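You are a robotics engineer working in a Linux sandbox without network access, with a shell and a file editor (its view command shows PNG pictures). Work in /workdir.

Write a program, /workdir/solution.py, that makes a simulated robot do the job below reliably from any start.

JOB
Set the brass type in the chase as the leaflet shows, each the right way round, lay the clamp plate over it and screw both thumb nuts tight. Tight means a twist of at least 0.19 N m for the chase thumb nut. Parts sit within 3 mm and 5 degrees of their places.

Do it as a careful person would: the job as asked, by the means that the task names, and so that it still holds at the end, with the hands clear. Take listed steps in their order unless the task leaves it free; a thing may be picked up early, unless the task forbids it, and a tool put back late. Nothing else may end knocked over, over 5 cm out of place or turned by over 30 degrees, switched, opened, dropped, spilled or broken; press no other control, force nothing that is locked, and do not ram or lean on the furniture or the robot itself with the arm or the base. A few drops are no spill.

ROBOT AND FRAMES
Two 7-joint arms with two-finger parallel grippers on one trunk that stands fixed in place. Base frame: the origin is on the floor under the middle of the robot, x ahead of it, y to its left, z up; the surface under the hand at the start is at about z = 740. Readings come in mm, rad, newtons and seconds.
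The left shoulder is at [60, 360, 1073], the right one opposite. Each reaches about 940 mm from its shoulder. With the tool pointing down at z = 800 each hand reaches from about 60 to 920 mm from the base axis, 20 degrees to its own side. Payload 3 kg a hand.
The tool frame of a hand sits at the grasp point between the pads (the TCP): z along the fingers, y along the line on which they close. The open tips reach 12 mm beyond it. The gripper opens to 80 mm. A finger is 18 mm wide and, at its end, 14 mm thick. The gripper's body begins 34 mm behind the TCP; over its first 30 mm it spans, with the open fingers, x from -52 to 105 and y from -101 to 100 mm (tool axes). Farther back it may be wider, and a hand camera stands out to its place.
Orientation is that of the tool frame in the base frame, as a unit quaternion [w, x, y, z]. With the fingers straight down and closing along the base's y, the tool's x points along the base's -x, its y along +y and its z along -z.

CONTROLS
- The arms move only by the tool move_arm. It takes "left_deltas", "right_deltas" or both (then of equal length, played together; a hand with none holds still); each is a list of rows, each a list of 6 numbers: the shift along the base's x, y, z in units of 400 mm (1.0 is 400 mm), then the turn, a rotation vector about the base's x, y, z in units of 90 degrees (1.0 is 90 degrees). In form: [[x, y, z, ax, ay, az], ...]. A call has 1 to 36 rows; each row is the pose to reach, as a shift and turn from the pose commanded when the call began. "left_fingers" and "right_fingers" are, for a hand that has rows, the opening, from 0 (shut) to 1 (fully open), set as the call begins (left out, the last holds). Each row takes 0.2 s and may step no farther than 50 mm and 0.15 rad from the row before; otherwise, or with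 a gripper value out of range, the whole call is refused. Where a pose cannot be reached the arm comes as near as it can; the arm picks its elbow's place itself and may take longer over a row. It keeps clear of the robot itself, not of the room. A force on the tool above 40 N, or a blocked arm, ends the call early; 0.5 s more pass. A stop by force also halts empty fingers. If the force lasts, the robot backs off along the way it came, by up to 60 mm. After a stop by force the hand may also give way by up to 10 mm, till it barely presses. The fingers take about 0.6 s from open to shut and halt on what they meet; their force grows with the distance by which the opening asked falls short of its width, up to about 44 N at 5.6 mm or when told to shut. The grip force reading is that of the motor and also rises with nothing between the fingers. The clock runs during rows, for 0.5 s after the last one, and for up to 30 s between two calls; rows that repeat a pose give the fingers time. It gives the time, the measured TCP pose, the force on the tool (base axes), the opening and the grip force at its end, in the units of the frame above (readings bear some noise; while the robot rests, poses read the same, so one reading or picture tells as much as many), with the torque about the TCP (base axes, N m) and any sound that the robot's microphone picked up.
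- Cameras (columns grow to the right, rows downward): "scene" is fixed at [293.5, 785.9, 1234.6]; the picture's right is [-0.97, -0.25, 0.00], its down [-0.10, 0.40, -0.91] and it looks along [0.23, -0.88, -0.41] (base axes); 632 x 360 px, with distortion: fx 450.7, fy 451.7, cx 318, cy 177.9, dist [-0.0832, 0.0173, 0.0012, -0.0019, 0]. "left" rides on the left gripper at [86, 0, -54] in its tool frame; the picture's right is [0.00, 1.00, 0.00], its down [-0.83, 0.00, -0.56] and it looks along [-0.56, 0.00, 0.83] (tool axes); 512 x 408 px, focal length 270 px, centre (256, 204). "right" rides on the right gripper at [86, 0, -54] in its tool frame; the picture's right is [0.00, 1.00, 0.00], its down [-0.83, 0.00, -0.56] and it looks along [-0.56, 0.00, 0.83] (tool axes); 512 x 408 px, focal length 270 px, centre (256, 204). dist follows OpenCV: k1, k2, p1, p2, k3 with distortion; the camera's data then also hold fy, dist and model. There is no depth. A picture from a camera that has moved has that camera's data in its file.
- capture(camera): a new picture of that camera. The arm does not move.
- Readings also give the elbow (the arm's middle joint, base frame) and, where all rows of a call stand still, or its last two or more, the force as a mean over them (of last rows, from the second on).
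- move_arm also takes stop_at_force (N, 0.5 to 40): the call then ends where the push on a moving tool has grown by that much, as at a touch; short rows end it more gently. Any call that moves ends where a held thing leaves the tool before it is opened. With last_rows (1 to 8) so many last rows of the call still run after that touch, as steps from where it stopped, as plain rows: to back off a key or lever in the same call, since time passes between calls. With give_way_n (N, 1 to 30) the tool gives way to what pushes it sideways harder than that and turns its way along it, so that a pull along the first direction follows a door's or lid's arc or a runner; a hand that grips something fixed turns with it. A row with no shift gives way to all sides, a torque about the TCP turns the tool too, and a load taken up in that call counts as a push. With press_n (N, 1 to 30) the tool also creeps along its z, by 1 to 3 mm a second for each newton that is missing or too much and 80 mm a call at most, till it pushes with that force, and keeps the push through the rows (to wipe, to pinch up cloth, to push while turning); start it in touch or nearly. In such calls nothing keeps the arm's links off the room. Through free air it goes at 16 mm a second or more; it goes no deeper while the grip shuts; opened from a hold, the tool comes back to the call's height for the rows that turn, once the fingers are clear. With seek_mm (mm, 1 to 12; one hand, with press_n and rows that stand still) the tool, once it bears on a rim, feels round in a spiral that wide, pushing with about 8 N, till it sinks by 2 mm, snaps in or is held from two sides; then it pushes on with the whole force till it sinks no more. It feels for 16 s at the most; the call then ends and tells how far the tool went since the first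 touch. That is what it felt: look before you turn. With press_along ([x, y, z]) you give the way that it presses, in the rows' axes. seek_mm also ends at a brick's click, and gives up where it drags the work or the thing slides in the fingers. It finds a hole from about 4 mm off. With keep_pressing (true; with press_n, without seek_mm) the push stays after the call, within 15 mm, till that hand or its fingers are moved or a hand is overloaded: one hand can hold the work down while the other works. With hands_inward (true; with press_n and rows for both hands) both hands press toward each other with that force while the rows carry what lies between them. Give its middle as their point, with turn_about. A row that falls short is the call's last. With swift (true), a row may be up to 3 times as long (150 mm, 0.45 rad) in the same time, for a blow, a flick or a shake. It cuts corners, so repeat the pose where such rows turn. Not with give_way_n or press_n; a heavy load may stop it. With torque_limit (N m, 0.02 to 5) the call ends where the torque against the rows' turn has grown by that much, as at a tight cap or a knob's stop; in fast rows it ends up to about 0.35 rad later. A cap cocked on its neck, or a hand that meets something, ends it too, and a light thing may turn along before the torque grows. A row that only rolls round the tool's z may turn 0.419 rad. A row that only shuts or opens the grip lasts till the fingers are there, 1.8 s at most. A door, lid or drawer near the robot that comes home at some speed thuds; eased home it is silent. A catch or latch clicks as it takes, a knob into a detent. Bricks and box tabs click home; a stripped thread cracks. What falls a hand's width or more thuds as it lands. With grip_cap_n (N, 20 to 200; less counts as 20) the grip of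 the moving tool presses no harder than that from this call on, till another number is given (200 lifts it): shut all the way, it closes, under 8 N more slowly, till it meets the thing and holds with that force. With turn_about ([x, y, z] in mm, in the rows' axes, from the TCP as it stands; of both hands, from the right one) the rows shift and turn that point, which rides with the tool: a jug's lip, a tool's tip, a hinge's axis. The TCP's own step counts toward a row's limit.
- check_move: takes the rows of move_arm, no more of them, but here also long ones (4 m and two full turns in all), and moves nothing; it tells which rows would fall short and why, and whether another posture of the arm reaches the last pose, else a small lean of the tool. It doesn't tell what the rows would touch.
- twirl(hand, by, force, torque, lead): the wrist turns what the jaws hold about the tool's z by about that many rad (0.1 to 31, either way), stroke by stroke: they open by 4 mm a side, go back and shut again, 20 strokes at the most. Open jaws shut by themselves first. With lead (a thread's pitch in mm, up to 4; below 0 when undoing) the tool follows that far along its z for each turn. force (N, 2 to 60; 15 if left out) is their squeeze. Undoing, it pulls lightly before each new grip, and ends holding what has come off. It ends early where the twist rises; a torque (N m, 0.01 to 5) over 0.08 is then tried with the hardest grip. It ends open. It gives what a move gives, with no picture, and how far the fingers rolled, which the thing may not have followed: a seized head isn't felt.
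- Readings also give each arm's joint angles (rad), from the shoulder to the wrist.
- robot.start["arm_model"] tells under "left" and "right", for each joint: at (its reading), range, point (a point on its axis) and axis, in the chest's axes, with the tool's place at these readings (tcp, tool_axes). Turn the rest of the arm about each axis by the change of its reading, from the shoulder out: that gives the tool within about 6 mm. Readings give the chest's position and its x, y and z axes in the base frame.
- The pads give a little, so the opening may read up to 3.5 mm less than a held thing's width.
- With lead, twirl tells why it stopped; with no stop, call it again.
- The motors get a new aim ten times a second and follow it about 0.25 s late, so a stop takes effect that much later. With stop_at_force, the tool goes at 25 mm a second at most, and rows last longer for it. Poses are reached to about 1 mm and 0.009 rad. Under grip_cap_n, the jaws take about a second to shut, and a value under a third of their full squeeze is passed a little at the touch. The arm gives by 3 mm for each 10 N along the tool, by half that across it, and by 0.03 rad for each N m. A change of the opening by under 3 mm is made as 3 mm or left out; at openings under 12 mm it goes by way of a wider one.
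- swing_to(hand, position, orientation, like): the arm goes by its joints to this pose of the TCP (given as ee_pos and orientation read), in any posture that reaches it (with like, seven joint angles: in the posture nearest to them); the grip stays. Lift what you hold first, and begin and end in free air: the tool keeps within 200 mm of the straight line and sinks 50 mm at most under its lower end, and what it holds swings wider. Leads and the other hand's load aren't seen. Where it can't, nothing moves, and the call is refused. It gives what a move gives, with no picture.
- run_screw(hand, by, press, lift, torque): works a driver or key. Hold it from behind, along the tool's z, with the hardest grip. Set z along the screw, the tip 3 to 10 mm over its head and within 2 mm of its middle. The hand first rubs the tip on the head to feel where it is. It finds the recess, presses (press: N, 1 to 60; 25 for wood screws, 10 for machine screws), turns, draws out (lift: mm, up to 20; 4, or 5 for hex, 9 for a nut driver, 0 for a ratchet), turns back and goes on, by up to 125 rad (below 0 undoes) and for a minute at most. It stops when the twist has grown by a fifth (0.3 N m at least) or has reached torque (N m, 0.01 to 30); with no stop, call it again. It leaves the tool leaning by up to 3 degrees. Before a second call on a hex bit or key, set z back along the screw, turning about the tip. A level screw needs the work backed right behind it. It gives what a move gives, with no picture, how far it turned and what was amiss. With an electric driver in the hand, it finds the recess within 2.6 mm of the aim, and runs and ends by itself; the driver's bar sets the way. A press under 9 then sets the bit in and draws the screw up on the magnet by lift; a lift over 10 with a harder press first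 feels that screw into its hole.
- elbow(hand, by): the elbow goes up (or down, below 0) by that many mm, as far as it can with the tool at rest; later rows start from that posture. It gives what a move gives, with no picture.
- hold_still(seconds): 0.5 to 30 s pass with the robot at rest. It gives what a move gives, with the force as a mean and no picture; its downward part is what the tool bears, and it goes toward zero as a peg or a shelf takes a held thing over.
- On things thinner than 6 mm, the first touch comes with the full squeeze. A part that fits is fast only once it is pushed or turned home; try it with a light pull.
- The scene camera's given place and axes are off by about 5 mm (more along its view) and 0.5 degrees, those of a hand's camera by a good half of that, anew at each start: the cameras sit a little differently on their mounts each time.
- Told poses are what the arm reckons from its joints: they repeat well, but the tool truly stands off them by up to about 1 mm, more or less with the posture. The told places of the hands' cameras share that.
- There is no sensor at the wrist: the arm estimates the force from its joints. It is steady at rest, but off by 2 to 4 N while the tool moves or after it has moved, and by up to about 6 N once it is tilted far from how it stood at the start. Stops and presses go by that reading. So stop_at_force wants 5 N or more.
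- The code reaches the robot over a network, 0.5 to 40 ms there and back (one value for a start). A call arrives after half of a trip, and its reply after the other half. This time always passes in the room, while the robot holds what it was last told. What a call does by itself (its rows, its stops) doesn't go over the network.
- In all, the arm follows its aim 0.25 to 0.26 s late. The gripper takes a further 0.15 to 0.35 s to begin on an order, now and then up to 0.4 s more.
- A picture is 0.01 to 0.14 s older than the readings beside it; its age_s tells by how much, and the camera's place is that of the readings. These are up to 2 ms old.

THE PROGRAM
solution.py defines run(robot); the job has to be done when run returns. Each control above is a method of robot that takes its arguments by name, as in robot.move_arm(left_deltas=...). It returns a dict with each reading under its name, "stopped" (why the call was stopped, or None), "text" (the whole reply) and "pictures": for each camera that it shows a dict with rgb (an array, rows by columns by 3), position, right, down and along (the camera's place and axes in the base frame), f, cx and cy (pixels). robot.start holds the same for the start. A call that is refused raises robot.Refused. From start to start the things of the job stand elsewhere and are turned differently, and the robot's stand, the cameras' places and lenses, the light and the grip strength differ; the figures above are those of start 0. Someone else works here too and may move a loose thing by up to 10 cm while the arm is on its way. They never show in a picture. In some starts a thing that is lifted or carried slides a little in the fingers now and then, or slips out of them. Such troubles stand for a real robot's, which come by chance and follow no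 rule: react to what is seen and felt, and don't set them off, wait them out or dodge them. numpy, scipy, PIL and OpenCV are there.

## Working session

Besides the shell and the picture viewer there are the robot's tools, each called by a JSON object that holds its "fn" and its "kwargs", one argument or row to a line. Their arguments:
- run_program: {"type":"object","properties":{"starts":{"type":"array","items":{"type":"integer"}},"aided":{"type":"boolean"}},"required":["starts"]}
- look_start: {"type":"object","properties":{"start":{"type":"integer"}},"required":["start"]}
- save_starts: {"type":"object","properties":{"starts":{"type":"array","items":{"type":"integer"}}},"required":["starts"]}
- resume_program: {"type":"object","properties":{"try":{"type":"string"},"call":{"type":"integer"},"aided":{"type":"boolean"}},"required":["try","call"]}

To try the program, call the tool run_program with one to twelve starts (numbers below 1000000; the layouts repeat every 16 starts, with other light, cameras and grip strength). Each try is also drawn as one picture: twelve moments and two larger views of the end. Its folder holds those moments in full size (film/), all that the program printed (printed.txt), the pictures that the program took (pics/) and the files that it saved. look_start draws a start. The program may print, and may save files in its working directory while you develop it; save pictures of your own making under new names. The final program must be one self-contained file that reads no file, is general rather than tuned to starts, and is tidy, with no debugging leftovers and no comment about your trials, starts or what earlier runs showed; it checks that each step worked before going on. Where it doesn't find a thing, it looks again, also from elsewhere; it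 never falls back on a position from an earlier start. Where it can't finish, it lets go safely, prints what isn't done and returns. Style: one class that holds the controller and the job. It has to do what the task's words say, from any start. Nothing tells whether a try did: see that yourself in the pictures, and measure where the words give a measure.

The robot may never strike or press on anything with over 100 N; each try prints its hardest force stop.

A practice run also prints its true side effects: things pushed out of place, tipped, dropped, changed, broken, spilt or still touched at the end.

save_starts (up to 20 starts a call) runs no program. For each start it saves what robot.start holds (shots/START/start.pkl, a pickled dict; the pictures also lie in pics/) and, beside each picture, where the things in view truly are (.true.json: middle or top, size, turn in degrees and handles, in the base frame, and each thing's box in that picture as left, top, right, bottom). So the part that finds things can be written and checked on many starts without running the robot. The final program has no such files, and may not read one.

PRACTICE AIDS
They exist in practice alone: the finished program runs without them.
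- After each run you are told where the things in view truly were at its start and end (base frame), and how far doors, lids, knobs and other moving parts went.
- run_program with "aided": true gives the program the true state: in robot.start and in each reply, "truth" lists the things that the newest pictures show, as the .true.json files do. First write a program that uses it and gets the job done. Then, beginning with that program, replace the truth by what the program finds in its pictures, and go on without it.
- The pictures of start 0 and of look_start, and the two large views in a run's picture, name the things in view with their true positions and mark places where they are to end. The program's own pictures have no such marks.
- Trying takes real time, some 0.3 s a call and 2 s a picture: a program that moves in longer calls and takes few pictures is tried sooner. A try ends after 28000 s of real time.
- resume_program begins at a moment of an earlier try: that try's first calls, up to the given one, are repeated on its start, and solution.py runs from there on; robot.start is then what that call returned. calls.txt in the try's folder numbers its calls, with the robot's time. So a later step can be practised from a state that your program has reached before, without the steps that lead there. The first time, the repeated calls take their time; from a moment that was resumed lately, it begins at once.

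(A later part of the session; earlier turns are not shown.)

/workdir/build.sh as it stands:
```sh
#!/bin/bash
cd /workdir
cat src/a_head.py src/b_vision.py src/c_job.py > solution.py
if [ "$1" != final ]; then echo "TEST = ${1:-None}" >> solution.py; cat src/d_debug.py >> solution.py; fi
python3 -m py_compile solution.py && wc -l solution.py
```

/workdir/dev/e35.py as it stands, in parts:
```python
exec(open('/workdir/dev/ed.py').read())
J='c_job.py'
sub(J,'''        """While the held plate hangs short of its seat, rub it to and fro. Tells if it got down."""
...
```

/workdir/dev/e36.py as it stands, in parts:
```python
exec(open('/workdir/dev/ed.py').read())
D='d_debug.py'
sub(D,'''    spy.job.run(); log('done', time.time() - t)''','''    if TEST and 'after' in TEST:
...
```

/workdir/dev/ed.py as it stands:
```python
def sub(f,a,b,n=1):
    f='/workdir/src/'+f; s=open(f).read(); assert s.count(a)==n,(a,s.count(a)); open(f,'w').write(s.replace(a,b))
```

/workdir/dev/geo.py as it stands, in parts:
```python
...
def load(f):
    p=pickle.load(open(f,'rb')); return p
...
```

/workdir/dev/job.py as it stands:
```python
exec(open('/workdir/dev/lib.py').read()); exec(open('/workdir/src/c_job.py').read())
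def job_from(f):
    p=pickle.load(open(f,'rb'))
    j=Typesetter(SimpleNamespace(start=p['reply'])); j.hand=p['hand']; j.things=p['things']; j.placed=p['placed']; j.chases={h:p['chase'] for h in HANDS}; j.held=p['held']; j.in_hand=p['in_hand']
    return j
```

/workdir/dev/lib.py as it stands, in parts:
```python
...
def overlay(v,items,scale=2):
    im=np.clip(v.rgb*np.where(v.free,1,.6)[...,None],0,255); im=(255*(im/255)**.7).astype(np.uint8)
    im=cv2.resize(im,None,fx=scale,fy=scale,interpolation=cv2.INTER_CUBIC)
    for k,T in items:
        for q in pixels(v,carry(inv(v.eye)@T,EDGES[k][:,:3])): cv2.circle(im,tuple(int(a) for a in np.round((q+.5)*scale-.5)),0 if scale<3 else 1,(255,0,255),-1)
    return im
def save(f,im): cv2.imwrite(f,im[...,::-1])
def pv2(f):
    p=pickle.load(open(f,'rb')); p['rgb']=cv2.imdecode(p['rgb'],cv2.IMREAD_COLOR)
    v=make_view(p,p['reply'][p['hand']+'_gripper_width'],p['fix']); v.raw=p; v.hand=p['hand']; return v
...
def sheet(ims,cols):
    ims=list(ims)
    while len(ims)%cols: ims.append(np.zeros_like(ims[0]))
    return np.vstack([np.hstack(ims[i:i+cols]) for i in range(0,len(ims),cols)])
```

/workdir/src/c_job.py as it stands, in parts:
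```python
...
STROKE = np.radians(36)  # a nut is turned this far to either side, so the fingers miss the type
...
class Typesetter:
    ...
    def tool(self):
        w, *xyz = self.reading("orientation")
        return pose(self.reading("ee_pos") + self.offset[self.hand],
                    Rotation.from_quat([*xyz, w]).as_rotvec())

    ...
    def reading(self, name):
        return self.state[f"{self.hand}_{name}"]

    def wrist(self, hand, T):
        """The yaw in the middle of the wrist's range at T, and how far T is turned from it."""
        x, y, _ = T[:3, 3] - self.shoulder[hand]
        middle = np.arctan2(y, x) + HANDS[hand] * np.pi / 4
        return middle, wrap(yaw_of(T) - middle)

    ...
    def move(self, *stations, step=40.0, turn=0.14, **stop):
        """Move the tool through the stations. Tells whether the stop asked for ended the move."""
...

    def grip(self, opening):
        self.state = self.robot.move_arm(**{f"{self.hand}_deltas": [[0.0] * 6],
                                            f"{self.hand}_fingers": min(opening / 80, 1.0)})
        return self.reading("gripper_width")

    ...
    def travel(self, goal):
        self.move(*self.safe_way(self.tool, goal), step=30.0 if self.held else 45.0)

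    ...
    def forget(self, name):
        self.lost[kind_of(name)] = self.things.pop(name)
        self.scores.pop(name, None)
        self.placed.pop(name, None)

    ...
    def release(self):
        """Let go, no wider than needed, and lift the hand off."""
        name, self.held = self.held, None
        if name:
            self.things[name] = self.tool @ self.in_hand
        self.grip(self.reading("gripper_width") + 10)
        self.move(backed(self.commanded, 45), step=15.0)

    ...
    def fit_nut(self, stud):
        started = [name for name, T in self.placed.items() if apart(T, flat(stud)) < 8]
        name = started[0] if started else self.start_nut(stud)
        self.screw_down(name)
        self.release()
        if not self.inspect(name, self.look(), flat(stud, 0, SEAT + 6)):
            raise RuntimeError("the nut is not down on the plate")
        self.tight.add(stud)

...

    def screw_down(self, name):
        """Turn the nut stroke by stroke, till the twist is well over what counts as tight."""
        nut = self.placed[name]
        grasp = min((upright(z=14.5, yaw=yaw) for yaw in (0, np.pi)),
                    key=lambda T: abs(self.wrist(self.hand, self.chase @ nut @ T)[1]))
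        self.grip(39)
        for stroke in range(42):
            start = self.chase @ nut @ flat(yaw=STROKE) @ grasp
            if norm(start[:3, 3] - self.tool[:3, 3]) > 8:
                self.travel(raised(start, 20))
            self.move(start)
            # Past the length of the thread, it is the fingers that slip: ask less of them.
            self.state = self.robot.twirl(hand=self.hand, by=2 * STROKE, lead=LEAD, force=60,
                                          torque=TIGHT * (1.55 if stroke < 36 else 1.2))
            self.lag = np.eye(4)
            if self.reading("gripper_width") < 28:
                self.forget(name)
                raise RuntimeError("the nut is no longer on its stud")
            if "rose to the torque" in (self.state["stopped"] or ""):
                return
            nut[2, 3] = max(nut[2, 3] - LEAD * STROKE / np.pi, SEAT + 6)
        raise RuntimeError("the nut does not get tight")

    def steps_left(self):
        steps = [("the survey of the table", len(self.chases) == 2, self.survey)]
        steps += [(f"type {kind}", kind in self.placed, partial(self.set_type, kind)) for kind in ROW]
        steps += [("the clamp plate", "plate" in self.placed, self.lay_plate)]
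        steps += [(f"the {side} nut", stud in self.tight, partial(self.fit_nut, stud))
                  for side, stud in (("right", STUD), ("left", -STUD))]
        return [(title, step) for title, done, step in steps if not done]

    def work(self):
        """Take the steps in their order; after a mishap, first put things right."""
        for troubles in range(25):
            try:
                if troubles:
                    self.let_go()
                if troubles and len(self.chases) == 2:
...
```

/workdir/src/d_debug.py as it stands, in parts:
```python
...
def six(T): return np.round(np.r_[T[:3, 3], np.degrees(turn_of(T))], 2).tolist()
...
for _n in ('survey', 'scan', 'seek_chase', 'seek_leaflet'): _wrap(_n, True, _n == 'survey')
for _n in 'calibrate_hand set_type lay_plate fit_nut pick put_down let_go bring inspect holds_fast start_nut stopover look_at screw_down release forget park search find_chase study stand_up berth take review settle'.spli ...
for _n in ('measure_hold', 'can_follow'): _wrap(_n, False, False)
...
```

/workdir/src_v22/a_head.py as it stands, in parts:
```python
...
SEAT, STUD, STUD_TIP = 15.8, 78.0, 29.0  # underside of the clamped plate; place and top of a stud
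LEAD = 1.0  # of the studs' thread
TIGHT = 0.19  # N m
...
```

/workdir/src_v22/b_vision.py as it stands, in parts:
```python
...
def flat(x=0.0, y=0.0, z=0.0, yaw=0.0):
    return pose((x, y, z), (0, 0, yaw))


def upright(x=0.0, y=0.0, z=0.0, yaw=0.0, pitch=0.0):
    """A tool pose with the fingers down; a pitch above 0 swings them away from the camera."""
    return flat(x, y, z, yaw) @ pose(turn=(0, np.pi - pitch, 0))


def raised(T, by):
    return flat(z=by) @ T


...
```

{"fn": "run_program", "kwargs": {
  "starts": [8,9],
  "aided": true
}}

```text
start 8: the program crashed; ended at 1596 s after 701 calls; force stops 0; side effects: none; picture: runs/028_start8/film.png
truly, at the start (base frame, mm): sprig die middle [510.0, -51.0, 752.0], turned -145.0 degrees; letter t type middle [643.0, 361.0, 752.0], turned -139.0 degrees; letter e type middle [418.0, -202.0, 752.0], turned -116.0 degrees; letter a type middle [665.0, 251.0, 752.0], turned -46.0 degrees; tea character type middle [739.0, 220.0, 752.0], turned -70.0 degrees; clamp plate middle [710.0, 90.0, 761.0], turned -90.0 degrees; chase thumb nut middle [744.0, -236.0, 745.0], turned 44.0 degrees; chase thumb nut middle [595.0, -175.0, 745.0], turned 159.0 degrees; letter n type middle [550.0, -130.0, 752.0], turned -94.0 degrees; letter s type middle [550.0, 230.0, 752.0], turned -76.0 degrees; type chase middle [590.0, 50.0, 754.0], turned -90.0 degrees
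truly, at the end (base frame, mm): sprig die middle [583.0, -5.0, 762.0], turned -90.0 degrees; letter t type middle [583.0, 17.0, 762.0], turned -90.0 degrees; letter e type middle [583.0, 35.0, 762.0], turned -90.0 degrees; letter a type middle [583.0, 54.0, 762.0], turned -90.0 degrees; tea character type middle [583.0, 77.0, 762.0], turned -90.0 degrees; clamp plate middle [583.0, 34.0, 759.0], turned -90.0 degrees; chase thumb nut middle [583.0, 112.0, 768.0], turned 31.0 degrees; chase thumb nut middle [582.0, -44.0, 768.0], turned -173.0 degrees; type chase middle [583.0, 34.0, 754.0], turned -90.0 degrees; letter s type middle [550.0, 230.0, 752.0], turned -76.0 degrees; letter n type middle [550.0, -130.0, 752.0], turned -94.0 degrees; leaflet middle [941.0, 17.0, 873.0], turned -100.0 degrees
At type sprig: the sprig slipped out of the fingers
At type sprig: the sprig slipped out of the fingers
At type T: the T slipped out of the fingers
At the left nut: the nut slipped out of the fingers
At the left nut: the nut slipped out of the fingers
nut 2 23.2 [-80.0, ('tw', -80.0), ('tw', -81.0), ('tw', -81.0), ('slow', 25.2, -81.0), ('mid', 25.2, -81.0), ('fast', 25.2, -82.0), ('fast', 25.2, -82.0), ('deep', 25.2, -82.0), ('high', 25.0, -81.0), ('x+3', 25.2, -82.0), ('x-3', 25.2, -81.0), ('x+6', 25.2, -82.0), ('x-6', 25.2, -82.0)]
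row 1 steps farther than a row can; nothing moved
Traceback (most recent call last):
  File "solution.py", line 1620, in run
    spy.job.work(); exec(TEST['after'], {**globals(), 'job': spy.job})
                    ~~~~^^^^^^^^^^^^^^^^^^^^^^^^^^^^^^^^^^^^^^^^^^^^^^
  File "<string>", line 20, in <module>
  File "<string>", line 3, in nuts
IndexError: list index out of range

start 9: the program crashed; ended at 1286 s after 457 calls; force stops 0; side effects: none; picture: runs/028_start9/film.png
truly, at the start (base frame, mm): sprig die middle [711.0, -236.0, 752.0], turned 171.0 degrees; letter t type middle [500.0, 226.0, 752.0], turned -124.0 degrees; letter e type middle [484.0, -127.0, 752.0], turned -81.0 degrees; letter a type middle [693.0, 220.0, 752.0], turned 21.0 degrees; tea character type middle [669.0, 318.0, 752.0], turned 166.0 degrees; clamp plate middle [710.0, 90.0, 761.0], turned -90.0 degrees; chase thumb nut middle [724.0, -79.0, 745.0], turned -52.0 degrees; chase thumb nut middle [640.0, -181.0, 745.0], turned -24.0 degrees; letter s type middle [550.0, 230.0, 752.0], turned -76.0 degrees; letter n type middle [550.0, -130.0, 752.0], turned -94.0 degrees; type chase middle [590.0, 50.0, 754.0], turned -90.0 degrees
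truly, at the end (base frame, mm): sprig die middle [596.0, 21.0, 762.0], turned -89.0 degrees; letter t type middle [596.0, 43.0, 762.0], turned -89.0 degrees; letter e type middle [596.0, 62.0, 762.0], turned -89.0 degrees; letter a type middle [595.0, 81.0, 762.0], turned -89.0 degrees; tea character type middle [595.0, 103.0, 762.0], turned -89.0 degrees; clamp plate middle [595.0, 62.0, 759.0], turned -89.0 degrees; chase thumb nut middle [593.0, 140.0, 768.0], turned -8.0 degrees; chase thumb nut middle [597.0, -16.0, 768.0], turned 31.0 degrees; type chase middle [595.0, 62.0, 754.0], turned -89.0 degrees; letter n type middle [550.0, -130.0, 752.0], turned -94.0 degrees; letter s type middle [550.0, 230.0, 752.0], turned -76.0 degrees; leaflet middle [926.0, 38.0, 873.0], turned -87.0 degrees
row 1 steps farther than a row can; nothing moved
Traceback (most recent call last):
  File "solution.py", line 1620, in run
    spy.job.work(); exec(TEST['after'], {**globals(), 'job': spy.job})
                    ~~~~^^^^^^^^^^^^^^^^^^^^^^^^^^^^^^^^^^^^^^^^^^^^^^
  File "<string>", line 20, in <module>
  File "<string>", line 3, in nuts
IndexError: list index out of range
```

```bash
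cd /workdir && python3 - <<'EOF'
import pickle,glob
for run in ('028_start8','028_start9'):
    fs=sorted(glob.glob(f'runs/{run}/v*.pkl'))
    for f in fs[-30 if run[-1]=='8' else -18:]:
        p=pickle.load(open(f,'rb'))
        print(f[-8:],p['reply']['time_s'],[(t['name'][-5:],t['centre'][:2],t['yaw']) for t in p['truth'] if 'chase' in t['name']],p['reply'][p['hand']+'_ee_pos'])
EOF
```

```text
v107.pkl 965.5 [('b nut', [675.0, -150.0], -21.0), ('b nut', [589.0, -28.0], -170.0), ('chase', [590.0, 50.0], -90.0)] [674.9, -150.3, 770.2]
v108.pkl 972.5 [('b nut', [590.0, 128.0], 45.0), ('b nut', [589.0, -28.0], -170.0), ('chase', [590.0, 50.0], -90.0)] [590.2, 127.8, 796.1]
v109.pkl 973.8 [('b nut', [590.0, 128.0], 45.0), ('b nut', [589.0, -28.0], -170.0), ('chase', [590.0, 50.0], -90.0)] [590.2, 127.5, 792.9]
v110.pkl 1378.5 [('b nut', [590.0, 128.0], 33.0), ('b nut', [589.0, -28.0], -170.0), ('chase', [590.0, 50.0], -90.0)] [589.9, 127.5, 821.3]
v111.pkl 1383.0 [('b nut', [590.0, 128.0], 33.0), ('b nut', [589.0, -28.0], -170.0), ('chase', [590.0, 50.0], -90.0)] [589.6, -28.3, 776.2]
v112.pkl 1391.3 [('b nut', [590.0, 128.0], 33.0), ('b nut', [589.0, -28.0], -170.0), ('chase', [590.0, 50.0], -90.0)] [589.4, -27.9, 775.9]
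v113.pkl 1401.5 [('b nut', [590.0, 128.0], 33.0), ('b nut', [589.0, -28.0], -171.0), ('chase', [590.0, 50.0], -90.0)] [588.8, -28.6, 776.7]
v114.pkl 1411.7 [('b nut', [590.0, 128.0], 33.0), ('b nut', [589.0, -28.0], -171.0), ('chase', [590.0, 50.0], -90.0)] [589.1, -28.1, 776.4]
v115.pkl 1423.5 [('b nut', [591.0, 128.0], 33.0), ('b nut', [589.0, -28.0], -171.0), ('chase', [590.0, 50.0], -90.0)] [589.7, -27.7, 776.1]
v116.pkl 1431.4 [('b nut', [590.0, 128.0], 33.0), ('b nut', [589.0, -28.0], -172.0), ('chase', [590.0, 50.0], -91.0)] [588.7, -28.4, 776.6]
v117.pkl 1438.2 [('b nut', [590.0, 128.0], 33.0), ('b nut', [589.0, -28.0], -172.0), ('chase', [590.0, 50.0], -90.0)] [589.1, -28.1, 776.2]
v118.pkl 1444.6 [('b nut', [591.0, 128.0], 33.0), ('b nut', [589.0, -28.0], -172.0), ('chase', [590.0, 50.0], -90.0)] [589.2, -27.7, 776.2]
v119.pkl 1452.6 [('b nut', [591.0, 128.0], 33.0), ('b nut', [589.0, -28.0], -172.0), ('chase', [590.0, 50.0], -90.0)] [589.5, -28.3, 775.7]
v120.pkl 1460.3 [('b nut', [591.0, 128.0], 33.0), ('b nut', [589.0, -28.0], -172.0), ('chase', [590.0, 50.0], -91.0)] [588.8, -28.4, 779.2]
v121.pkl 1468.3 [('b nut', [591.0, 128.0], 33.0), ('b nut', [589.0, -28.0], -172.0), ('chase', [590.0, 50.0], -90.0)] [587.3, -30.7, 777.1]
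v122.pkl 1476.3 [('b nut', [591.0, 128.0], 33.0), ('b nut', [589.0, -28.0], -172.0), ('chase', [590.0, 50.0], -91.0)] [590.8, -26.0, 775.3]
v123.pkl 1484.9 [('b nut', [592.0, 130.0], 34.0), ('b nut', [592.0, -26.0], -172.0), ('chase', [592.0, 52.0], -90.0)] [584.8, -35.2, 776.3]
v124.pkl 1493.3 [('b nut', [593.0, 127.0], 31.0), ('b nut', [586.0, -29.0], -175.0), ('chase', [589.0, 49.0], -93.0)] [592.8, -25.5, 777.0]
v125.pkl 1501.6 [('b nut', [593.0, 127.0], 31.0), ('b nut', [586.0, -29.0], -175.0), ('chase', [590.0, 49.0], -93.0)] [590.2, 127.2, 776.8]
v126.pkl 1510.5 [('b nut', [592.0, 127.0], 31.0), ('b nut', [586.0, -29.0], -175.0), ('chase', [589.0, 49.0], -92.0)] [593.2, 128.6, 777.1]
v127.pkl 1521.3 [('b nut', [592.0, 127.0], 31.0), ('b nut', [586.0, -29.0], -175.0), ('chase', [589.0, 49.0], -92.0)] [592.9, 128.2, 776.1]
v128.pkl 1531.8 [('b nut', [592.0, 126.0], 31.0), ('b nut', [586.0, -29.0], -175.0), ('chase', [589.0, 48.0], -92.0)] [592.9, 128.3, 776.9]
v129.pkl 1544.2 [('b nut', [591.0, 126.0], 30.0), ('b nut', [586.0, -30.0], -175.0), ('chase', [588.0, 48.0], -92.0)] [591.3, 126.8, 776.7]
v130.pkl 1552.6 [('b nut', [591.0, 126.0], 30.0), ('b nut', [586.0, -30.0], -175.0), ('chase', [588.0, 48.0], -92.0)] [591.3, 126.9, 776.0]
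v131.pkl 1559.4 [('b nut', [591.0, 126.0], 30.0), ('b nut', [585.0, -30.0], -175.0), ('chase', [588.0, 48.0], -92.0)] [591.0, 126.8, 776.1]
v132.pkl 1564.7 [('b nut', [591.0, 126.0], 30.0), ('b nut', [585.0, -30.0], -175.0), ('chase', [588.0, 48.0], -92.0)] [588.1, 129.8, 776.3]
v133.pkl 1571.5 [('b nut', [591.0, 126.0], 30.0), ('b nut', [585.0, -30.0], -174.0), ('chase', [588.0, 48.0], -92.0)] [591.8, 127.8, 775.4]
v134.pkl 1580.1 [('b nut', [590.0, 126.0], 30.0), ('b nut', [585.0, -30.0], -174.0), ('chase', [588.0, 48.0], -92.0)] [591.1, 127.1, 779.4]
v135.pkl 1588.5 [('b nut', [590.0, 126.0], 30.0), ('b nut', [585.0, -30.0], -174.0), ('chase', [588.0, 48.0], -92.0)] [588.9, 124.9, 776.8]
v136.pkl 1596.0 [('b nut', [583.0, 112.0], 31.0), ('b nut', [582.0, -44.0], -173.0), ('chase', [583.0, 34.0], -90.0)] [591.9, 132.4, 777.7]
v062.pkl 717.1 [('b nut', [724.0, -79.0], -52.0), ('b nut', [590.0, -28.0], 31.0), ('chase', [590.0, 50.0], -90.0)] [724.1, -78.9, 781.1]
v063.pkl 722.4 [('b nut', [725.0, -79.0], -52.0), ('b nut', [590.0, -28.0], 31.0), ('chase', [590.0, 50.0], -90.0)] [724.7, -78.7, 770.1]
v064.pkl 726.9 [('b nut', [590.0, 128.0], 4.0), ('b nut', [590.0, -28.0], 31.0), ('chase', [590.0, 50.0], -90.0)] [590.1, 128.1, 797.6]
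v065.pkl 728.0 [('b nut', [590.0, 128.0], 4.0), ('b nut', [590.0, -28.0], 31.0), ('chase', [590.0, 50.0], -90.0)] [589.9, 127.7, 794.2]
v066.pkl 1180.9 [('b nut', [590.0, 128.0], -10.0), ('b nut', [590.0, -28.0], 32.0), ('chase', [590.0, 50.0], -90.0)] [589.8, 127.4, 822.1]
v067.pkl 1185.2 [('b nut', [590.0, 128.0], -10.0), ('b nut', [590.0, -28.0], 32.0), ('chase', [590.0, 50.0], -90.0)] [589.6, -28.9, 777.1]
v068.pkl 1193.8 [('b nut', [590.0, 128.0], -10.0), ('b nut', [590.0, -28.0], 31.0), ('chase', [590.0, 50.0], -90.0)] [589.5, -28.5, 776.8]
v069.pkl 1204.1 [('b nut', [590.0, 128.0], -10.0), ('b nut', [590.0, -28.0], 31.0), ('chase', [590.0, 50.0], -90.0)] [589.5, -29.0, 776.8]
v070.pkl 1214.0 [('b nut', [590.0, 128.0], -10.0), ('b nut', [590.0, -28.0], 31.0), ('chase', [590.0, 50.0], -90.0)] [589.7, -28.5, 776.8]
v071.pkl 1226.2 [('b nut', [590.0, 128.0], -10.0), ('b nut', [590.0, -28.0], 30.0), ('chase', [590.0, 50.0], -90.0)] [589.4, -28.9, 776.8]
v072.pkl 1234.1 [('b nut', [590.0, 128.0], -10.0), ('b nut', [590.0, -28.0], 30.0), ('chase', [590.0, 50.0], -90.0)] [589.6, -28.8, 777.0]
v073.pkl 1239.4 [('b nut', [590.0, 128.0], -10.0), ('b nut', [590.0, -28.0], 30.0), ('chase', [590.0, 50.0], -90.0)] [590.0, -28.9, 776.9]
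v074.pkl 1245.8 [('b nut', [590.0, 128.0], -10.0), ('b nut', [590.0, -28.0], 30.0), ('chase', [590.0, 50.0], -90.0)] [590.0, -28.4, 776.9]
v075.pkl 1253.6 [('b nut', [590.0, 128.0], -10.0), ('b nut', [589.0, -28.0], 30.0), ('chase', [590.0, 50.0], -90.0)] [589.2, -29.1, 774.9]
v076.pkl 1261.3 [('b nut', [590.0, 128.0], -10.0), ('b nut', [589.0, -28.0], 30.0), ('chase', [590.0, 50.0], -90.0)] [590.4, -28.7, 779.8]
v077.pkl 1269.3 [('b nut', [590.0, 127.0], -10.0), ('b nut', [589.0, -29.0], 29.0), ('chase', [590.0, 49.0], -90.0)] [587.8, -31.8, 777.4]
v078.pkl 1277.6 [('b nut', [590.0, 127.0], -10.0), ('b nut', [589.0, -29.0], 29.0), ('chase', [590.0, 49.0], -90.0)] [591.3, -25.9, 775.4]
v079.pkl 1285.7 [('b nut', [593.0, 140.0], -8.0), ('b nut', [597.0, -16.0], 31.0), ('chase', [595.0, 62.0], -89.0)] [586.7, -35.2, 776.6]
```

```bash
cd /workdir && cat > dev/e37.py <<'EOF'
exec(open('/workdir/dev/ed.py').read())
J='c_job.py'
sub(J,'''    def grip(self, opening):
        self.state = self.robot.move_arm(**{f"{self.hand}_deltas": [[0.0] * 6],
                                            f"{self.hand}_fingers": min(opening / 80, 1.0)})
''','''    def grip(self, opening, cap=200):
        self.state = self.robot.move_arm(grip_cap_n=cap, **{
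            f"{self.hand}_deltas": [[0.0] * 6], f"{self.hand}_fingers": min(opening / 80, 1.0)})
''')
s=open('/workdir/src/c_job.py').read()
a=s.index('    def screw_down'); b=s.index('    def steps_left')
s=s[:a]+'''    def screw_down(self, name):
        """Turn the nut stroke by stroke, till the twist has twice been felt to be over tight."""
        nut, stops = self.placed[name], 0
        for stroke in range(44):
            self.begin_stroke(nut)
            # Past the length of the thread, it is the fingers that slip: ask less of them.
            self.state = self.robot.twirl(hand=self.hand, by=2 * STROKE, lead=LEAD, force=60,
                                          torque=TIGHT * (1.55 if stroke < 34 else 1.1))
            self.lag = np.eye(4)
            if self.reading("gripper_width") < 28:
                self.forget(name)
                raise RuntimeError("the nut is no longer on its stud")
            stops += "rose to the torque" in (self.state["stopped"] or "")
            if stops == 2:
                return
            nut[2, 3] = max(nut[2, 3] - LEAD * STROKE / np.pi, SEAT + 6)
        raise RuntimeError("the nut does not get tight")

    def nip_up(self, nut):
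        """A stop may leave the nut a little short, so end with strokes in which the fingers slip."""
        for _ in range(3):
            self.begin_stroke(nut)
            self.grip(0, cap=34)
            self.move(self.commanded @ flat(yaw=2 * STROKE))

    def begin_stroke(self, nut):
        """Bring the open fingers to the nut, turned back as far as they may go."""
        grasp = min((upright(z=14.5, yaw=yaw) for yaw in (0, np.pi)),
                    key=lambda T: abs(self.wrist(self.hand, self.chase @ nut @ T)[1]))
        start = self.chase @ nut @ flat(yaw=STROKE) @ grasp
        if not 31 < self.reading("gripper_width") < 42:
            self.grip(39)
        if norm(start[:3, 3] - self.tool[:3, 3]) > 8:
            self.travel(raised(start, 20))
        self.move(start)

'''+s[b:]
open('/workdir/src/c_job.py','w').write(s)
sub(J,'''        self.screw_down(name)
        self.release()
''','''        self.screw_down(name)
        self.nip_up(self.placed[name])
        self.release()
''')
sub('d_debug.py',"take review settle'","take review settle nip_up'")
EOF
python3 dev/e37.py; grep -h -A1 "twirl None" runs/028_start9/log.txt | head -4; python3 - <<'EOF'
import pickle
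for n in (67,68,69,70,71):
    p=pickle.load(open(f'/workdir/runs/028_start9/v{n:03d}.pkl','rb')); print(p['reply']['right_gripper_width'])
EOF
sed -n '/def fit_nut/,/def steps_left/p' src/c_job.py
```

```text
   c217 twirl None (fingers rolled: 1.257
strokes: 2) ()
   c219 twirl None (fingers rolled: 1.257
strokes: 2) ()
38.8
39.1
39.1
39.1
39.1
    def fit_nut(self, stud):
        started = [name for name, T in self.placed.items() if apart(T, flat(stud)) < 8]
        name = started[0] if started else self.start_nut(stud)
        self.screw_down(name)
        self.nip_up(self.placed[name])
        self.release()
        if not self.inspect(name, self.look(), flat(stud, 0, SEAT + 6)):
            raise RuntimeError("the nut is not down on the plate")
        self.tight.add(stud)

    def start_nut(self, stud):
        """Set a nut on the stud and turn it till the thread has taken. Gives its name."""
        goal = flat(stud, 0, STUD_TIP - 1)
        name = self.fetch("nut", goal)
        for T in self.attempts(goal @ flat(yaw=STROKE), STUD_TIP):
            self.move(self.chase @ T @ flat(z=-0.7, yaw=-2 * STROKE) @ inv(self.in_hand))
            if self.holds_fast():
                break
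        self.placed[name] = flat(*self.held_pose()[:3, 3])
        self.things[name], self.held = self.chase @ goal, None
        return name

    def holds_fast(self):
        """A light pull shows whether the thread has taken."""
        before = self.tool[2, 3]
        self.lift(3.5, step=2.0)
        risen = self.tool[2, 3] - before
        self.lift(-2.8, step=2.0)
        return risen < 1.6

    def screw_down(self, name):
        """Turn the nut stroke by stroke, till the twist has twice been felt to be over tight."""
        nut, stops = self.placed[name], 0
        for stroke in range(44):
            self.begin_stroke(nut)
            # Past the length of the thread, it is the fingers that slip: ask less of them.
            self.state = self.robot.twirl(hand=self.hand, by=2 * STROKE, lead=LEAD, force=60,
                                          torque=TIGHT * (1.55 if stroke < 34 else 1.1))
            self.lag = np.eye(4)
            if self.reading("gripper_width") < 28:
                self.forget(name)
                raise RuntimeError("the nut is no longer on its stud")
            stops += "rose to the torque" in (self.state["stopped"] or "")
            if stops == 2:
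                return
            nut[2, 3] = max(nut[2, 3] - LEAD * STROKE / np.pi, SEAT + 6)
        raise RuntimeError("the nut does not get tight")

    def nip_up(self, nut):
        """A stop may leave the nut a little short, so end with strokes in which the fingers slip."""
        for _ in range(3):
            self.begin_stroke(nut)
            self.grip(0, cap=34)
            self.move(self.commanded @ flat(yaw=2 * STROKE))

    def begin_stroke(self, nut):
        """Bring the open fingers to the nut, turned back as far as they may go."""
        grasp = min((upright(z=14.5, yaw=yaw) for yaw in (0, np.pi)),
                    key=lambda T: abs(self.wrist(self.hand, self.chase @ nut @ T)[1]))
        start = self.chase @ nut @ flat(yaw=STROKE) @ grasp
        if not 31 < self.reading("gripper_width") < 42:
            self.grip(39)
        if norm(start[:3, 3] - self.tool[:3, 3]) > 8:
            self.travel(raised(start, 20))
        self.move(start)

    def steps_left(self):
```

```bash
cd /workdir && ./build.sh "{'drop':['plate','nut','T','tea'],'p':0.7,'each':1,'seed':0}" && cp -r src src_v29
```

```text
1635 solution.py
```

{"fn": "run_program", "kwargs": {
  "starts": [16,21,24,30],
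  "aided": true
}}

```text
start 16: the program ran to its end; ended at 548 s after 450 calls; force stops 0; side effects: none; picture: runs/029_start16/film.png
truly, at the start (base frame, mm): sprig die middle [535.0, -47.0, 752.0], turned 94.0 degrees; letter t type middle [629.0, 252.0, 752.0], turned -142.0 degrees; letter e type middle [452.0, -150.0, 752.0], turned -65.0 degrees; letter a type middle [556.0, 36.0, 752.0], turned -107.0 degrees; tea character type middle [731.0, 218.0, 752.0], turned 114.0 degrees; clamp plate middle [760.0, -10.0, 761.0], turned -90.0 degrees; chase thumb nut middle [746.0, -208.0, 745.0], turned 60.0 degrees; chase thumb nut middle [749.0, -289.0, 745.0], turned 138.0 degrees; letter n type middle [600.0, -230.0, 752.0], turned -94.0 degrees; letter s type middle [600.0, 130.0, 752.0], turned -76.0 degrees; type chase middle [640.0, -50.0, 754.0], turned -90.0 degrees; leaflet middle [930.0, -171.0, 873.0], turned -95.0 degrees
truly, at the end (base frame, mm): sprig die middle [640.0, -91.0, 762.0], turned -90.0 degrees; letter t type middle [640.0, -69.0, 762.0], turned -90.0 degrees; letter e type middle [640.0, -50.0, 762.0], turned -90.0 degrees; letter a type middle [640.0, -31.0, 762.0], turned -90.0 degrees; tea character type middle [640.0, -8.0, 762.0], turned -90.0 degrees; clamp plate middle [708.0, -22.0, 752.0], turned -90.0 degrees; chase thumb nut middle [746.0, -208.0, 745.0], turned 60.0 degrees; chase thumb nut middle [749.0, -289.0, 745.0], turned 138.0 degrees; letter n type middle [600.0, -230.0, 752.0], turned -94.0 degrees
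At type sprig: the sprig is not where it was
At type T: the T slipped out of the fingers
At type tea: the tea slipped out of the fingers
At the clamp plate: the plate slipped out of the fingers
At the clamp plate: no hand can take the plate
At the clamp plate: no hand can take the plate
At the clamp plate: no hand can take the plate
At the clamp plate: no hand can take the plate
At the clamp plate: no hand can take the plate
At the clamp plate: no hand can take the plate
At the clamp plate: no hand can take the plate
At the clamp plate: no hand can take the plate
At the clamp plate: no hand can take the plate
At the clamp plate: no hand can take the plate
At the clamp plate: no hand can take the plate
At the clamp plate: no hand can take the plate
At the clamp plate: no hand can take the plate
At the clamp plate: no hand can take the plate
At the clamp plate: no hand can take the plate
At the clamp plate: no hand can take the plate
At the clamp plate: no hand can take the plate
At the clamp plate: no hand can take the plate
At the clamp plate: no hand can take the plate
At the clamp plate: no hand can take the plate
At the clamp plate: no hand can take the plate
Not done: the clamp plate, the right nut, the left nut

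start 21: the program ran to its end; ended at 1314 s after 543 calls; force stops 0; side effects: none; picture: runs/029_start21/film.png
truly, at the start (base frame, mm): sprig die middle [783.0, -159.0, 752.0], turned 15.0 degrees; letter t type middle [512.0, 333.0, 752.0], turned 8.0 degrees; letter e type middle [486.0, -116.0, 752.0], turned -14.0 degrees; letter a type middle [780.0, 281.0, 752.0], turned 160.0 degrees; tea character type middle [671.0, 456.0, 752.0], turned 24.0 degrees; clamp plate middle [810.0, 140.0, 761.0], turned -90.0 degrees; chase thumb nut middle [868.0, 20.0, 745.0], turned -129.0 degrees; chase thumb nut middle [638.0, -239.0, 745.0], turned -35.0 degrees; letter s type middle [650.0, 280.0, 752.0], turned -76.0 degrees; letter n type middle [650.0, -80.0, 752.0], turned -94.0 degrees; type chase middle [690.0, 100.0, 754.0], turned -90.0 degrees
truly, at the end (base frame, mm): sprig die middle [690.0, 61.0, 762.0], turned -91.0 degrees; letter t type middle [690.0, 83.0, 762.0], turned -91.0 degrees; letter a type middle [690.0, 120.0, 762.0], turned -90.0 degrees; tea character type middle [690.0, 143.0, 762.0], turned -90.0 degrees; clamp plate middle [690.0, 100.0, 759.0], turned -90.0 degrees; chase thumb nut middle [690.0, 178.0, 768.0], turned -116.0 degrees; chase thumb nut middle [689.0, 22.0, 768.0], turned 7.0 degrees; letter s type middle [650.0, 280.0, 752.0], turned -76.0 degrees
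At type T: the T slipped out of the fingers
At type tea: the tea slipped out of the fingers
At the left nut: the nut slipped out of the fingers
The type is set, the plate is on, both nuts are tight.

start 24: the program ran to its end; ended at 395 s after 360 calls; force stops 0; side effects: none; picture: runs/029_start24/film.png
truly, at the start (base frame, mm): sprig die middle [510.0, -51.0, 752.0], turned -145.0 degrees; letter t type middle [643.0, 361.0, 752.0], turned -139.0 degrees; letter e type middle [418.0, -202.0, 752.0], turned -116.0 degrees; letter a type middle [665.0, 251.0, 752.0], turned -46.0 degrees; tea character type middle [739.0, 220.0, 752.0], turned -70.0 degrees; clamp plate middle [710.0, 90.0, 761.0], turned -90.0 degrees; chase thumb nut middle [744.0, -236.0, 745.0], turned 44.0 degrees; chase thumb nut middle [595.0, -175.0, 745.0], turned 159.0 degrees; letter s type middle [550.0, 230.0, 752.0], turned -76.0 degrees; type chase middle [590.0, 50.0, 754.0], turned -90.0 degrees; letter n type middle [550.0, -130.0, 752.0], turned -94.0 degrees; leaflet middle [941.0, 17.0, 873.0], turned -100.0 degrees
truly, at the end (base frame, mm): sprig die middle [590.0, 9.0, 762.0], turned -89.0 degrees; letter t type middle [590.0, 32.0, 762.0], turned -90.0 degrees; letter e type middle [590.0, 50.0, 762.0], turned -90.0 degrees; letter a type middle [590.0, 69.0, 762.0], turned -90.0 degrees; tea character type middle [590.0, 91.0, 762.0], turned -90.0 degrees; clamp plate middle [658.0, 78.0, 752.0], turned -90.0 degrees; chase thumb nut middle [744.0, -236.0, 745.0], turned 44.0 degrees; chase thumb nut middle [595.0, -175.0, 745.0], turned 159.0 degrees; letter s type middle [550.0, 230.0, 752.0], turned -76.0 degrees; letter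 n type middle [550.0, -130.0, 752.0], turned -94.0 degrees
At type T: the T slipped out of the fingers
At the clamp plate: the plate slipped out of the fingers
At the clamp plate: no hand can take the plate
At the clamp plate: no hand can take the plate
At the clamp plate: no hand can take the plate
At the clamp plate: no hand can take the plate
At the clamp plate: no hand can take the plate
At the clamp plate: no hand can take the plate
At the clamp plate: no hand can take the plate
At the clamp plate: no hand can take the plate
At the clamp plate: no hand can take the plate
At the clamp plate: no hand can take the plate
At the clamp plate: no hand can take the plate
At the clamp plate: no hand can take the plate
At the clamp plate: no hand can take the plate
At the clamp plate: no hand can take the plate
At the clamp plate: no hand can take the plate
At the clamp plate: no hand can take the plate
At the clamp plate: no hand can take the plate
At the clamp plate: no hand can take the plate
At the clamp plate: no hand can take the plate
At the clamp plate: no hand can take the plate
At the clamp plate: no hand can take the plate
At the clamp plate: no hand can take the plate
At the clamp plate: no hand can take the plate
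Not done: the clamp plate, the right nut, the left nut

start 30: the program ran to its end; ended at 1086 s after 661 calls; force stops 0; side effects: none; picture: runs/029_start30/film.png
truly, at the start (base frame, mm): sprig die middle [607.0, 93.0, 752.0], turned -150.0 degrees; letter t type middle [666.0, 308.0, 752.0], turned -166.0 degrees; letter e type middle [553.0, -331.0, 752.0], turned -155.0 degrees; letter a type middle [717.0, 209.0, 752.0], turned 138.0 degrees; tea character type middle [665.0, 229.0, 752.0], turned 121.0 degrees; clamp plate middle [810.0, 40.0, 761.0], turned -90.0 degrees; chase thumb nut middle [827.0, -177.0, 745.0], turned -37.0 degrees; chase thumb nut middle [594.0, -145.0, 745.0], turned -134.0 degrees; letter s type middle [650.0, 180.0, 752.0], turned -76.0 degrees; letter n type middle [650.0, -180.0, 752.0], turned -94.0 degrees; type chase middle [690.0, 0.0, 754.0], turned -90.0 degrees
truly, at the end (base frame, mm): sprig die middle [690.0, -41.0, 762.0], turned -90.0 degrees; letter t type middle [690.0, -19.0, 762.0], turned -90.0 degrees; letter e type middle [690.0, 0.0, 762.0], turned -90.0 degrees; letter a type middle [690.0, 19.0, 762.0], turned -90.0 degrees; tea character type middle [690.0, 42.0, 762.0], turned -90.0 degrees; clamp plate middle [765.0, 30.0, 754.0], turned -90.0 degrees; chase thumb nut middle [827.0, -177.0, 745.0], turned -37.0 degrees; chase thumb nut middle [594.0, -145.0, 745.0], turned -134.0 degrees; letter s type middle [650.0, 180.0, 752.0], turned -76.0 degrees; letter n type middle [650.0, -180.0, 752.0], turned -94.0 degrees
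At type sprig: the sprig slipped out of the fingers
At type T: the T slipped out of the fingers
At type T: the T slipped out of the fingers
At type T: the T slipped out of the fingers
At type E: the E slipped out of the fingers
At type tea: the tea slipped out of the fingers
At the clamp plate: the plate slipped out of the fingers
At the clamp plate: no hand can take the plate
At the clamp plate: no hand can take the plate
At the clamp plate: no hand can take the plate
At the clamp plate: no hand can take the plate
At the clamp plate: no hand can take the plate
At the clamp plate: no hand can take the plate
At the clamp plate: no hand can take the plate
At the clamp plate: no hand can take the plate
At the clamp plate: no hand can take the plate
At the clamp plate: no hand can take the plate
At the clamp plate: no hand can take the plate
At the clamp plate: no hand can take the plate
At the clamp plate: no hand can take the plate
At the clamp plate: no hand can take the plate
At the clamp plate: no hand can take the plate
At the clamp plate: no hand can take the plate
At the clamp plate: no hand can take the plate
At the clamp plate: no hand can take the plate
Not done: the clamp plate, the right nut, the left nut
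```

```bash
cd /workdir && grep -h "slipped" runs/01[6-9]*/printed.txt runs/02[1-8]*/printed.txt | sed 's/.*: the//' | sort | uniq -c; grep -v find_plate runs/029_start16/log.txt | cut -c1-200 | sed -n '/INJECTED DROP plate/,$p' | head -30; cat > dev/t36.py <<'EOF'
exec(open('/workdir/dev/job.py').read())
import glob
ims=[]
for run in ('029_start16','029_start24','029_start30'):
    fs=sorted(glob.glob(f'/workdir/runs/{run}/v*.pkl'))
    for f in fs[-2:]:
        v=pv2(f); p=v.raw
        ims.append(overlay(v,[('plate',p['things']['plate'])],1))
    print([t for t in p['truth'] if 'plate' in t['name']],six(inv(p['chase'])@p['things']['plate']),six(inv(p['chase'])@p['things']['rest']))
save('/workdir/dev/o.png',sheet(ims,3))
EOF
python3 dev/t36.py
```

```text
      4  E slipped out of the fingers
      5  T slipped out of the fingers
      5  nut slipped out of the fingers
      5  sprig slipped out of the fingers
      5  tea slipped out of the fingers
   INJECTED DROP plate 2 9
   !! lay_plate RuntimeError('the plate slipped out of the fingers') w 0.00
[436 c299 right] let_go
[436 c299 right] release
[439 c301 right] forget plate
[439 c301 right] find_chase
[439 c301 right] look_at [639.92, -50.92, 740.7] 240
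      fit view77 chase 0.85 d [-0.19, -0.06, -0.12, 0.0, -0.0, -0.01] at [639.86, -50.73, 740.58, 0.0, -0.0, -89.83]
[442 c304 right] search plate
[442 c304 right] look_at [640.18, -50.58, 753.58] 240
[460 c319 right] review
[464 c322 right] inspect sprig view83 [40.4, 0.0, 10.0, 0.0, 0.0, 0.0]
      fit view83 chase 0.72 d [-0.01, 0.26, -0.09, 0.0, 0.0, -0.03] at [640.12, -50.72, 740.49, 0.0, -0.0, -89.86]
      fit view83 sprig 0.9753136 d [0.24, -0.09, 0.0, 0.0, 0.0, 0.3] at [640.14, -92.11, 750.49, 0.0, -0.0, -89.56]
      -> True [41.39, -0.09, 10.0, 0.0, 0.0, 0.3]
[464 c322 right] inspect T view83 [17.95, 0.0, 10.0, 0.0, 0.0, 0.0]
      fit view83 chase 0.72 d [-0.0, -0.0, -0.0, 0.0, 0.0, -0.0] at [640.12, -50.72, 740.48, 0.0, -0.0, -89.86]
      fit view83 T 0.9831396 d [-0.06, -0.23, 0.0, 0.0, -0.0, -0.04] at [640.68, -69.36, 750.48, 0.0, -0.0, -89.9]
      -> True [18.64, 0.52, 10.0, 0.0, -0.0, -0.04]
[464 c322 right] inspect E view83 [0.0, 0.0, 10.0, 0.0, 0.0, 0.0]
      fit view83 chase 0.72 d [0.01, 0.0, 0.0, 0.0, 0.0, -0.0] at [640.12, -50.73, 740.49, 0.0, -0.0, -89.86]
      fit view83 E 0.9518144 d [0.3, 0.05, 0.0, -0.0, 0.0, 0.62] at [640.17, -51.02, 750.49, 0.0, -0.0, -89.24]
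      -> True [0.3, 0.05, 10.0, -0.0, 0.0, 0.62]
[464 c322 right] inspect A view83 [-18.95, 0.0, 10.0, 0.0, 0.0, 0.0]
      fit view83 chase 0.71 d [-0.0, 0.0, -0.0, 0.0, 0.0, 0.0] at [640.12, -50.73, 740.48, 0.0, -0.0, -89.86]
      fit view83 A 0.983706 d [-0.07, -0.33, 0.0, 0.0, 0.0, -0.1] at [640.49, -31.71, 750.48, 0.0, -0.0, -89.96]
      -> True [-19.02, 0.42, 10.0, 0.0, 0.0, -0.1]
[464 c322 right] inspect tea view83 [-41.4, 0.0, 10.0, 0.0, 0.0, 0.0]
      fit view83 chase 0.72 d [-0.0, 0.0, 0.0, 0.0, 0.0, 0.0] at [640.12, -50.72, 740.48, 0.0, -0.0, -89.86]
      fit view83 tea 0.97362167 d [0.32, -0.02, 0.0, 0.0, 0.0, 0.09] at [640.0, -8.9, 750.48, 0.0, -0.0, -89.77]
[{'name': 'clamp plate', 'centre': [708.0, -22.0, 752.0], 'size': [192.0, 48.0, 6.0], 'yaw': -90.0, 'tilt': 23, 'foot_top_z': [740.0, 764.0]}] [-28.88  69.89   9.27   0.46 -38.22 175.88] [-39.57 120.04   0.22  -0.     0.   179.99]
[{'name': 'clamp plate', 'centre': [658.0, 78.0, 752.0], 'size': [192.0, 48.0, 6.0], 'yaw': -90.0, 'tilt': 23, 'foot_top_z': [740.0, 764.0]}] [ -28.25   69.34    9.92   -0.     35.74 -176.34] [ -40.22  119.62    0.     -0.      0.   -179.93]
[{'name': 'clamp plate', 'centre': [765.0, 30.0, 754.0], 'size': [192.0, 48.0, 6.0], 'yaw': -90.0, 'tilt': 27, 'foot_top_z': [740.0, 767.0]}] [-30.36  76.5   11.35  -0.15 -41.63 175.12] [-41.04 120.17   0.23  -0.    -0.   179.99]
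```

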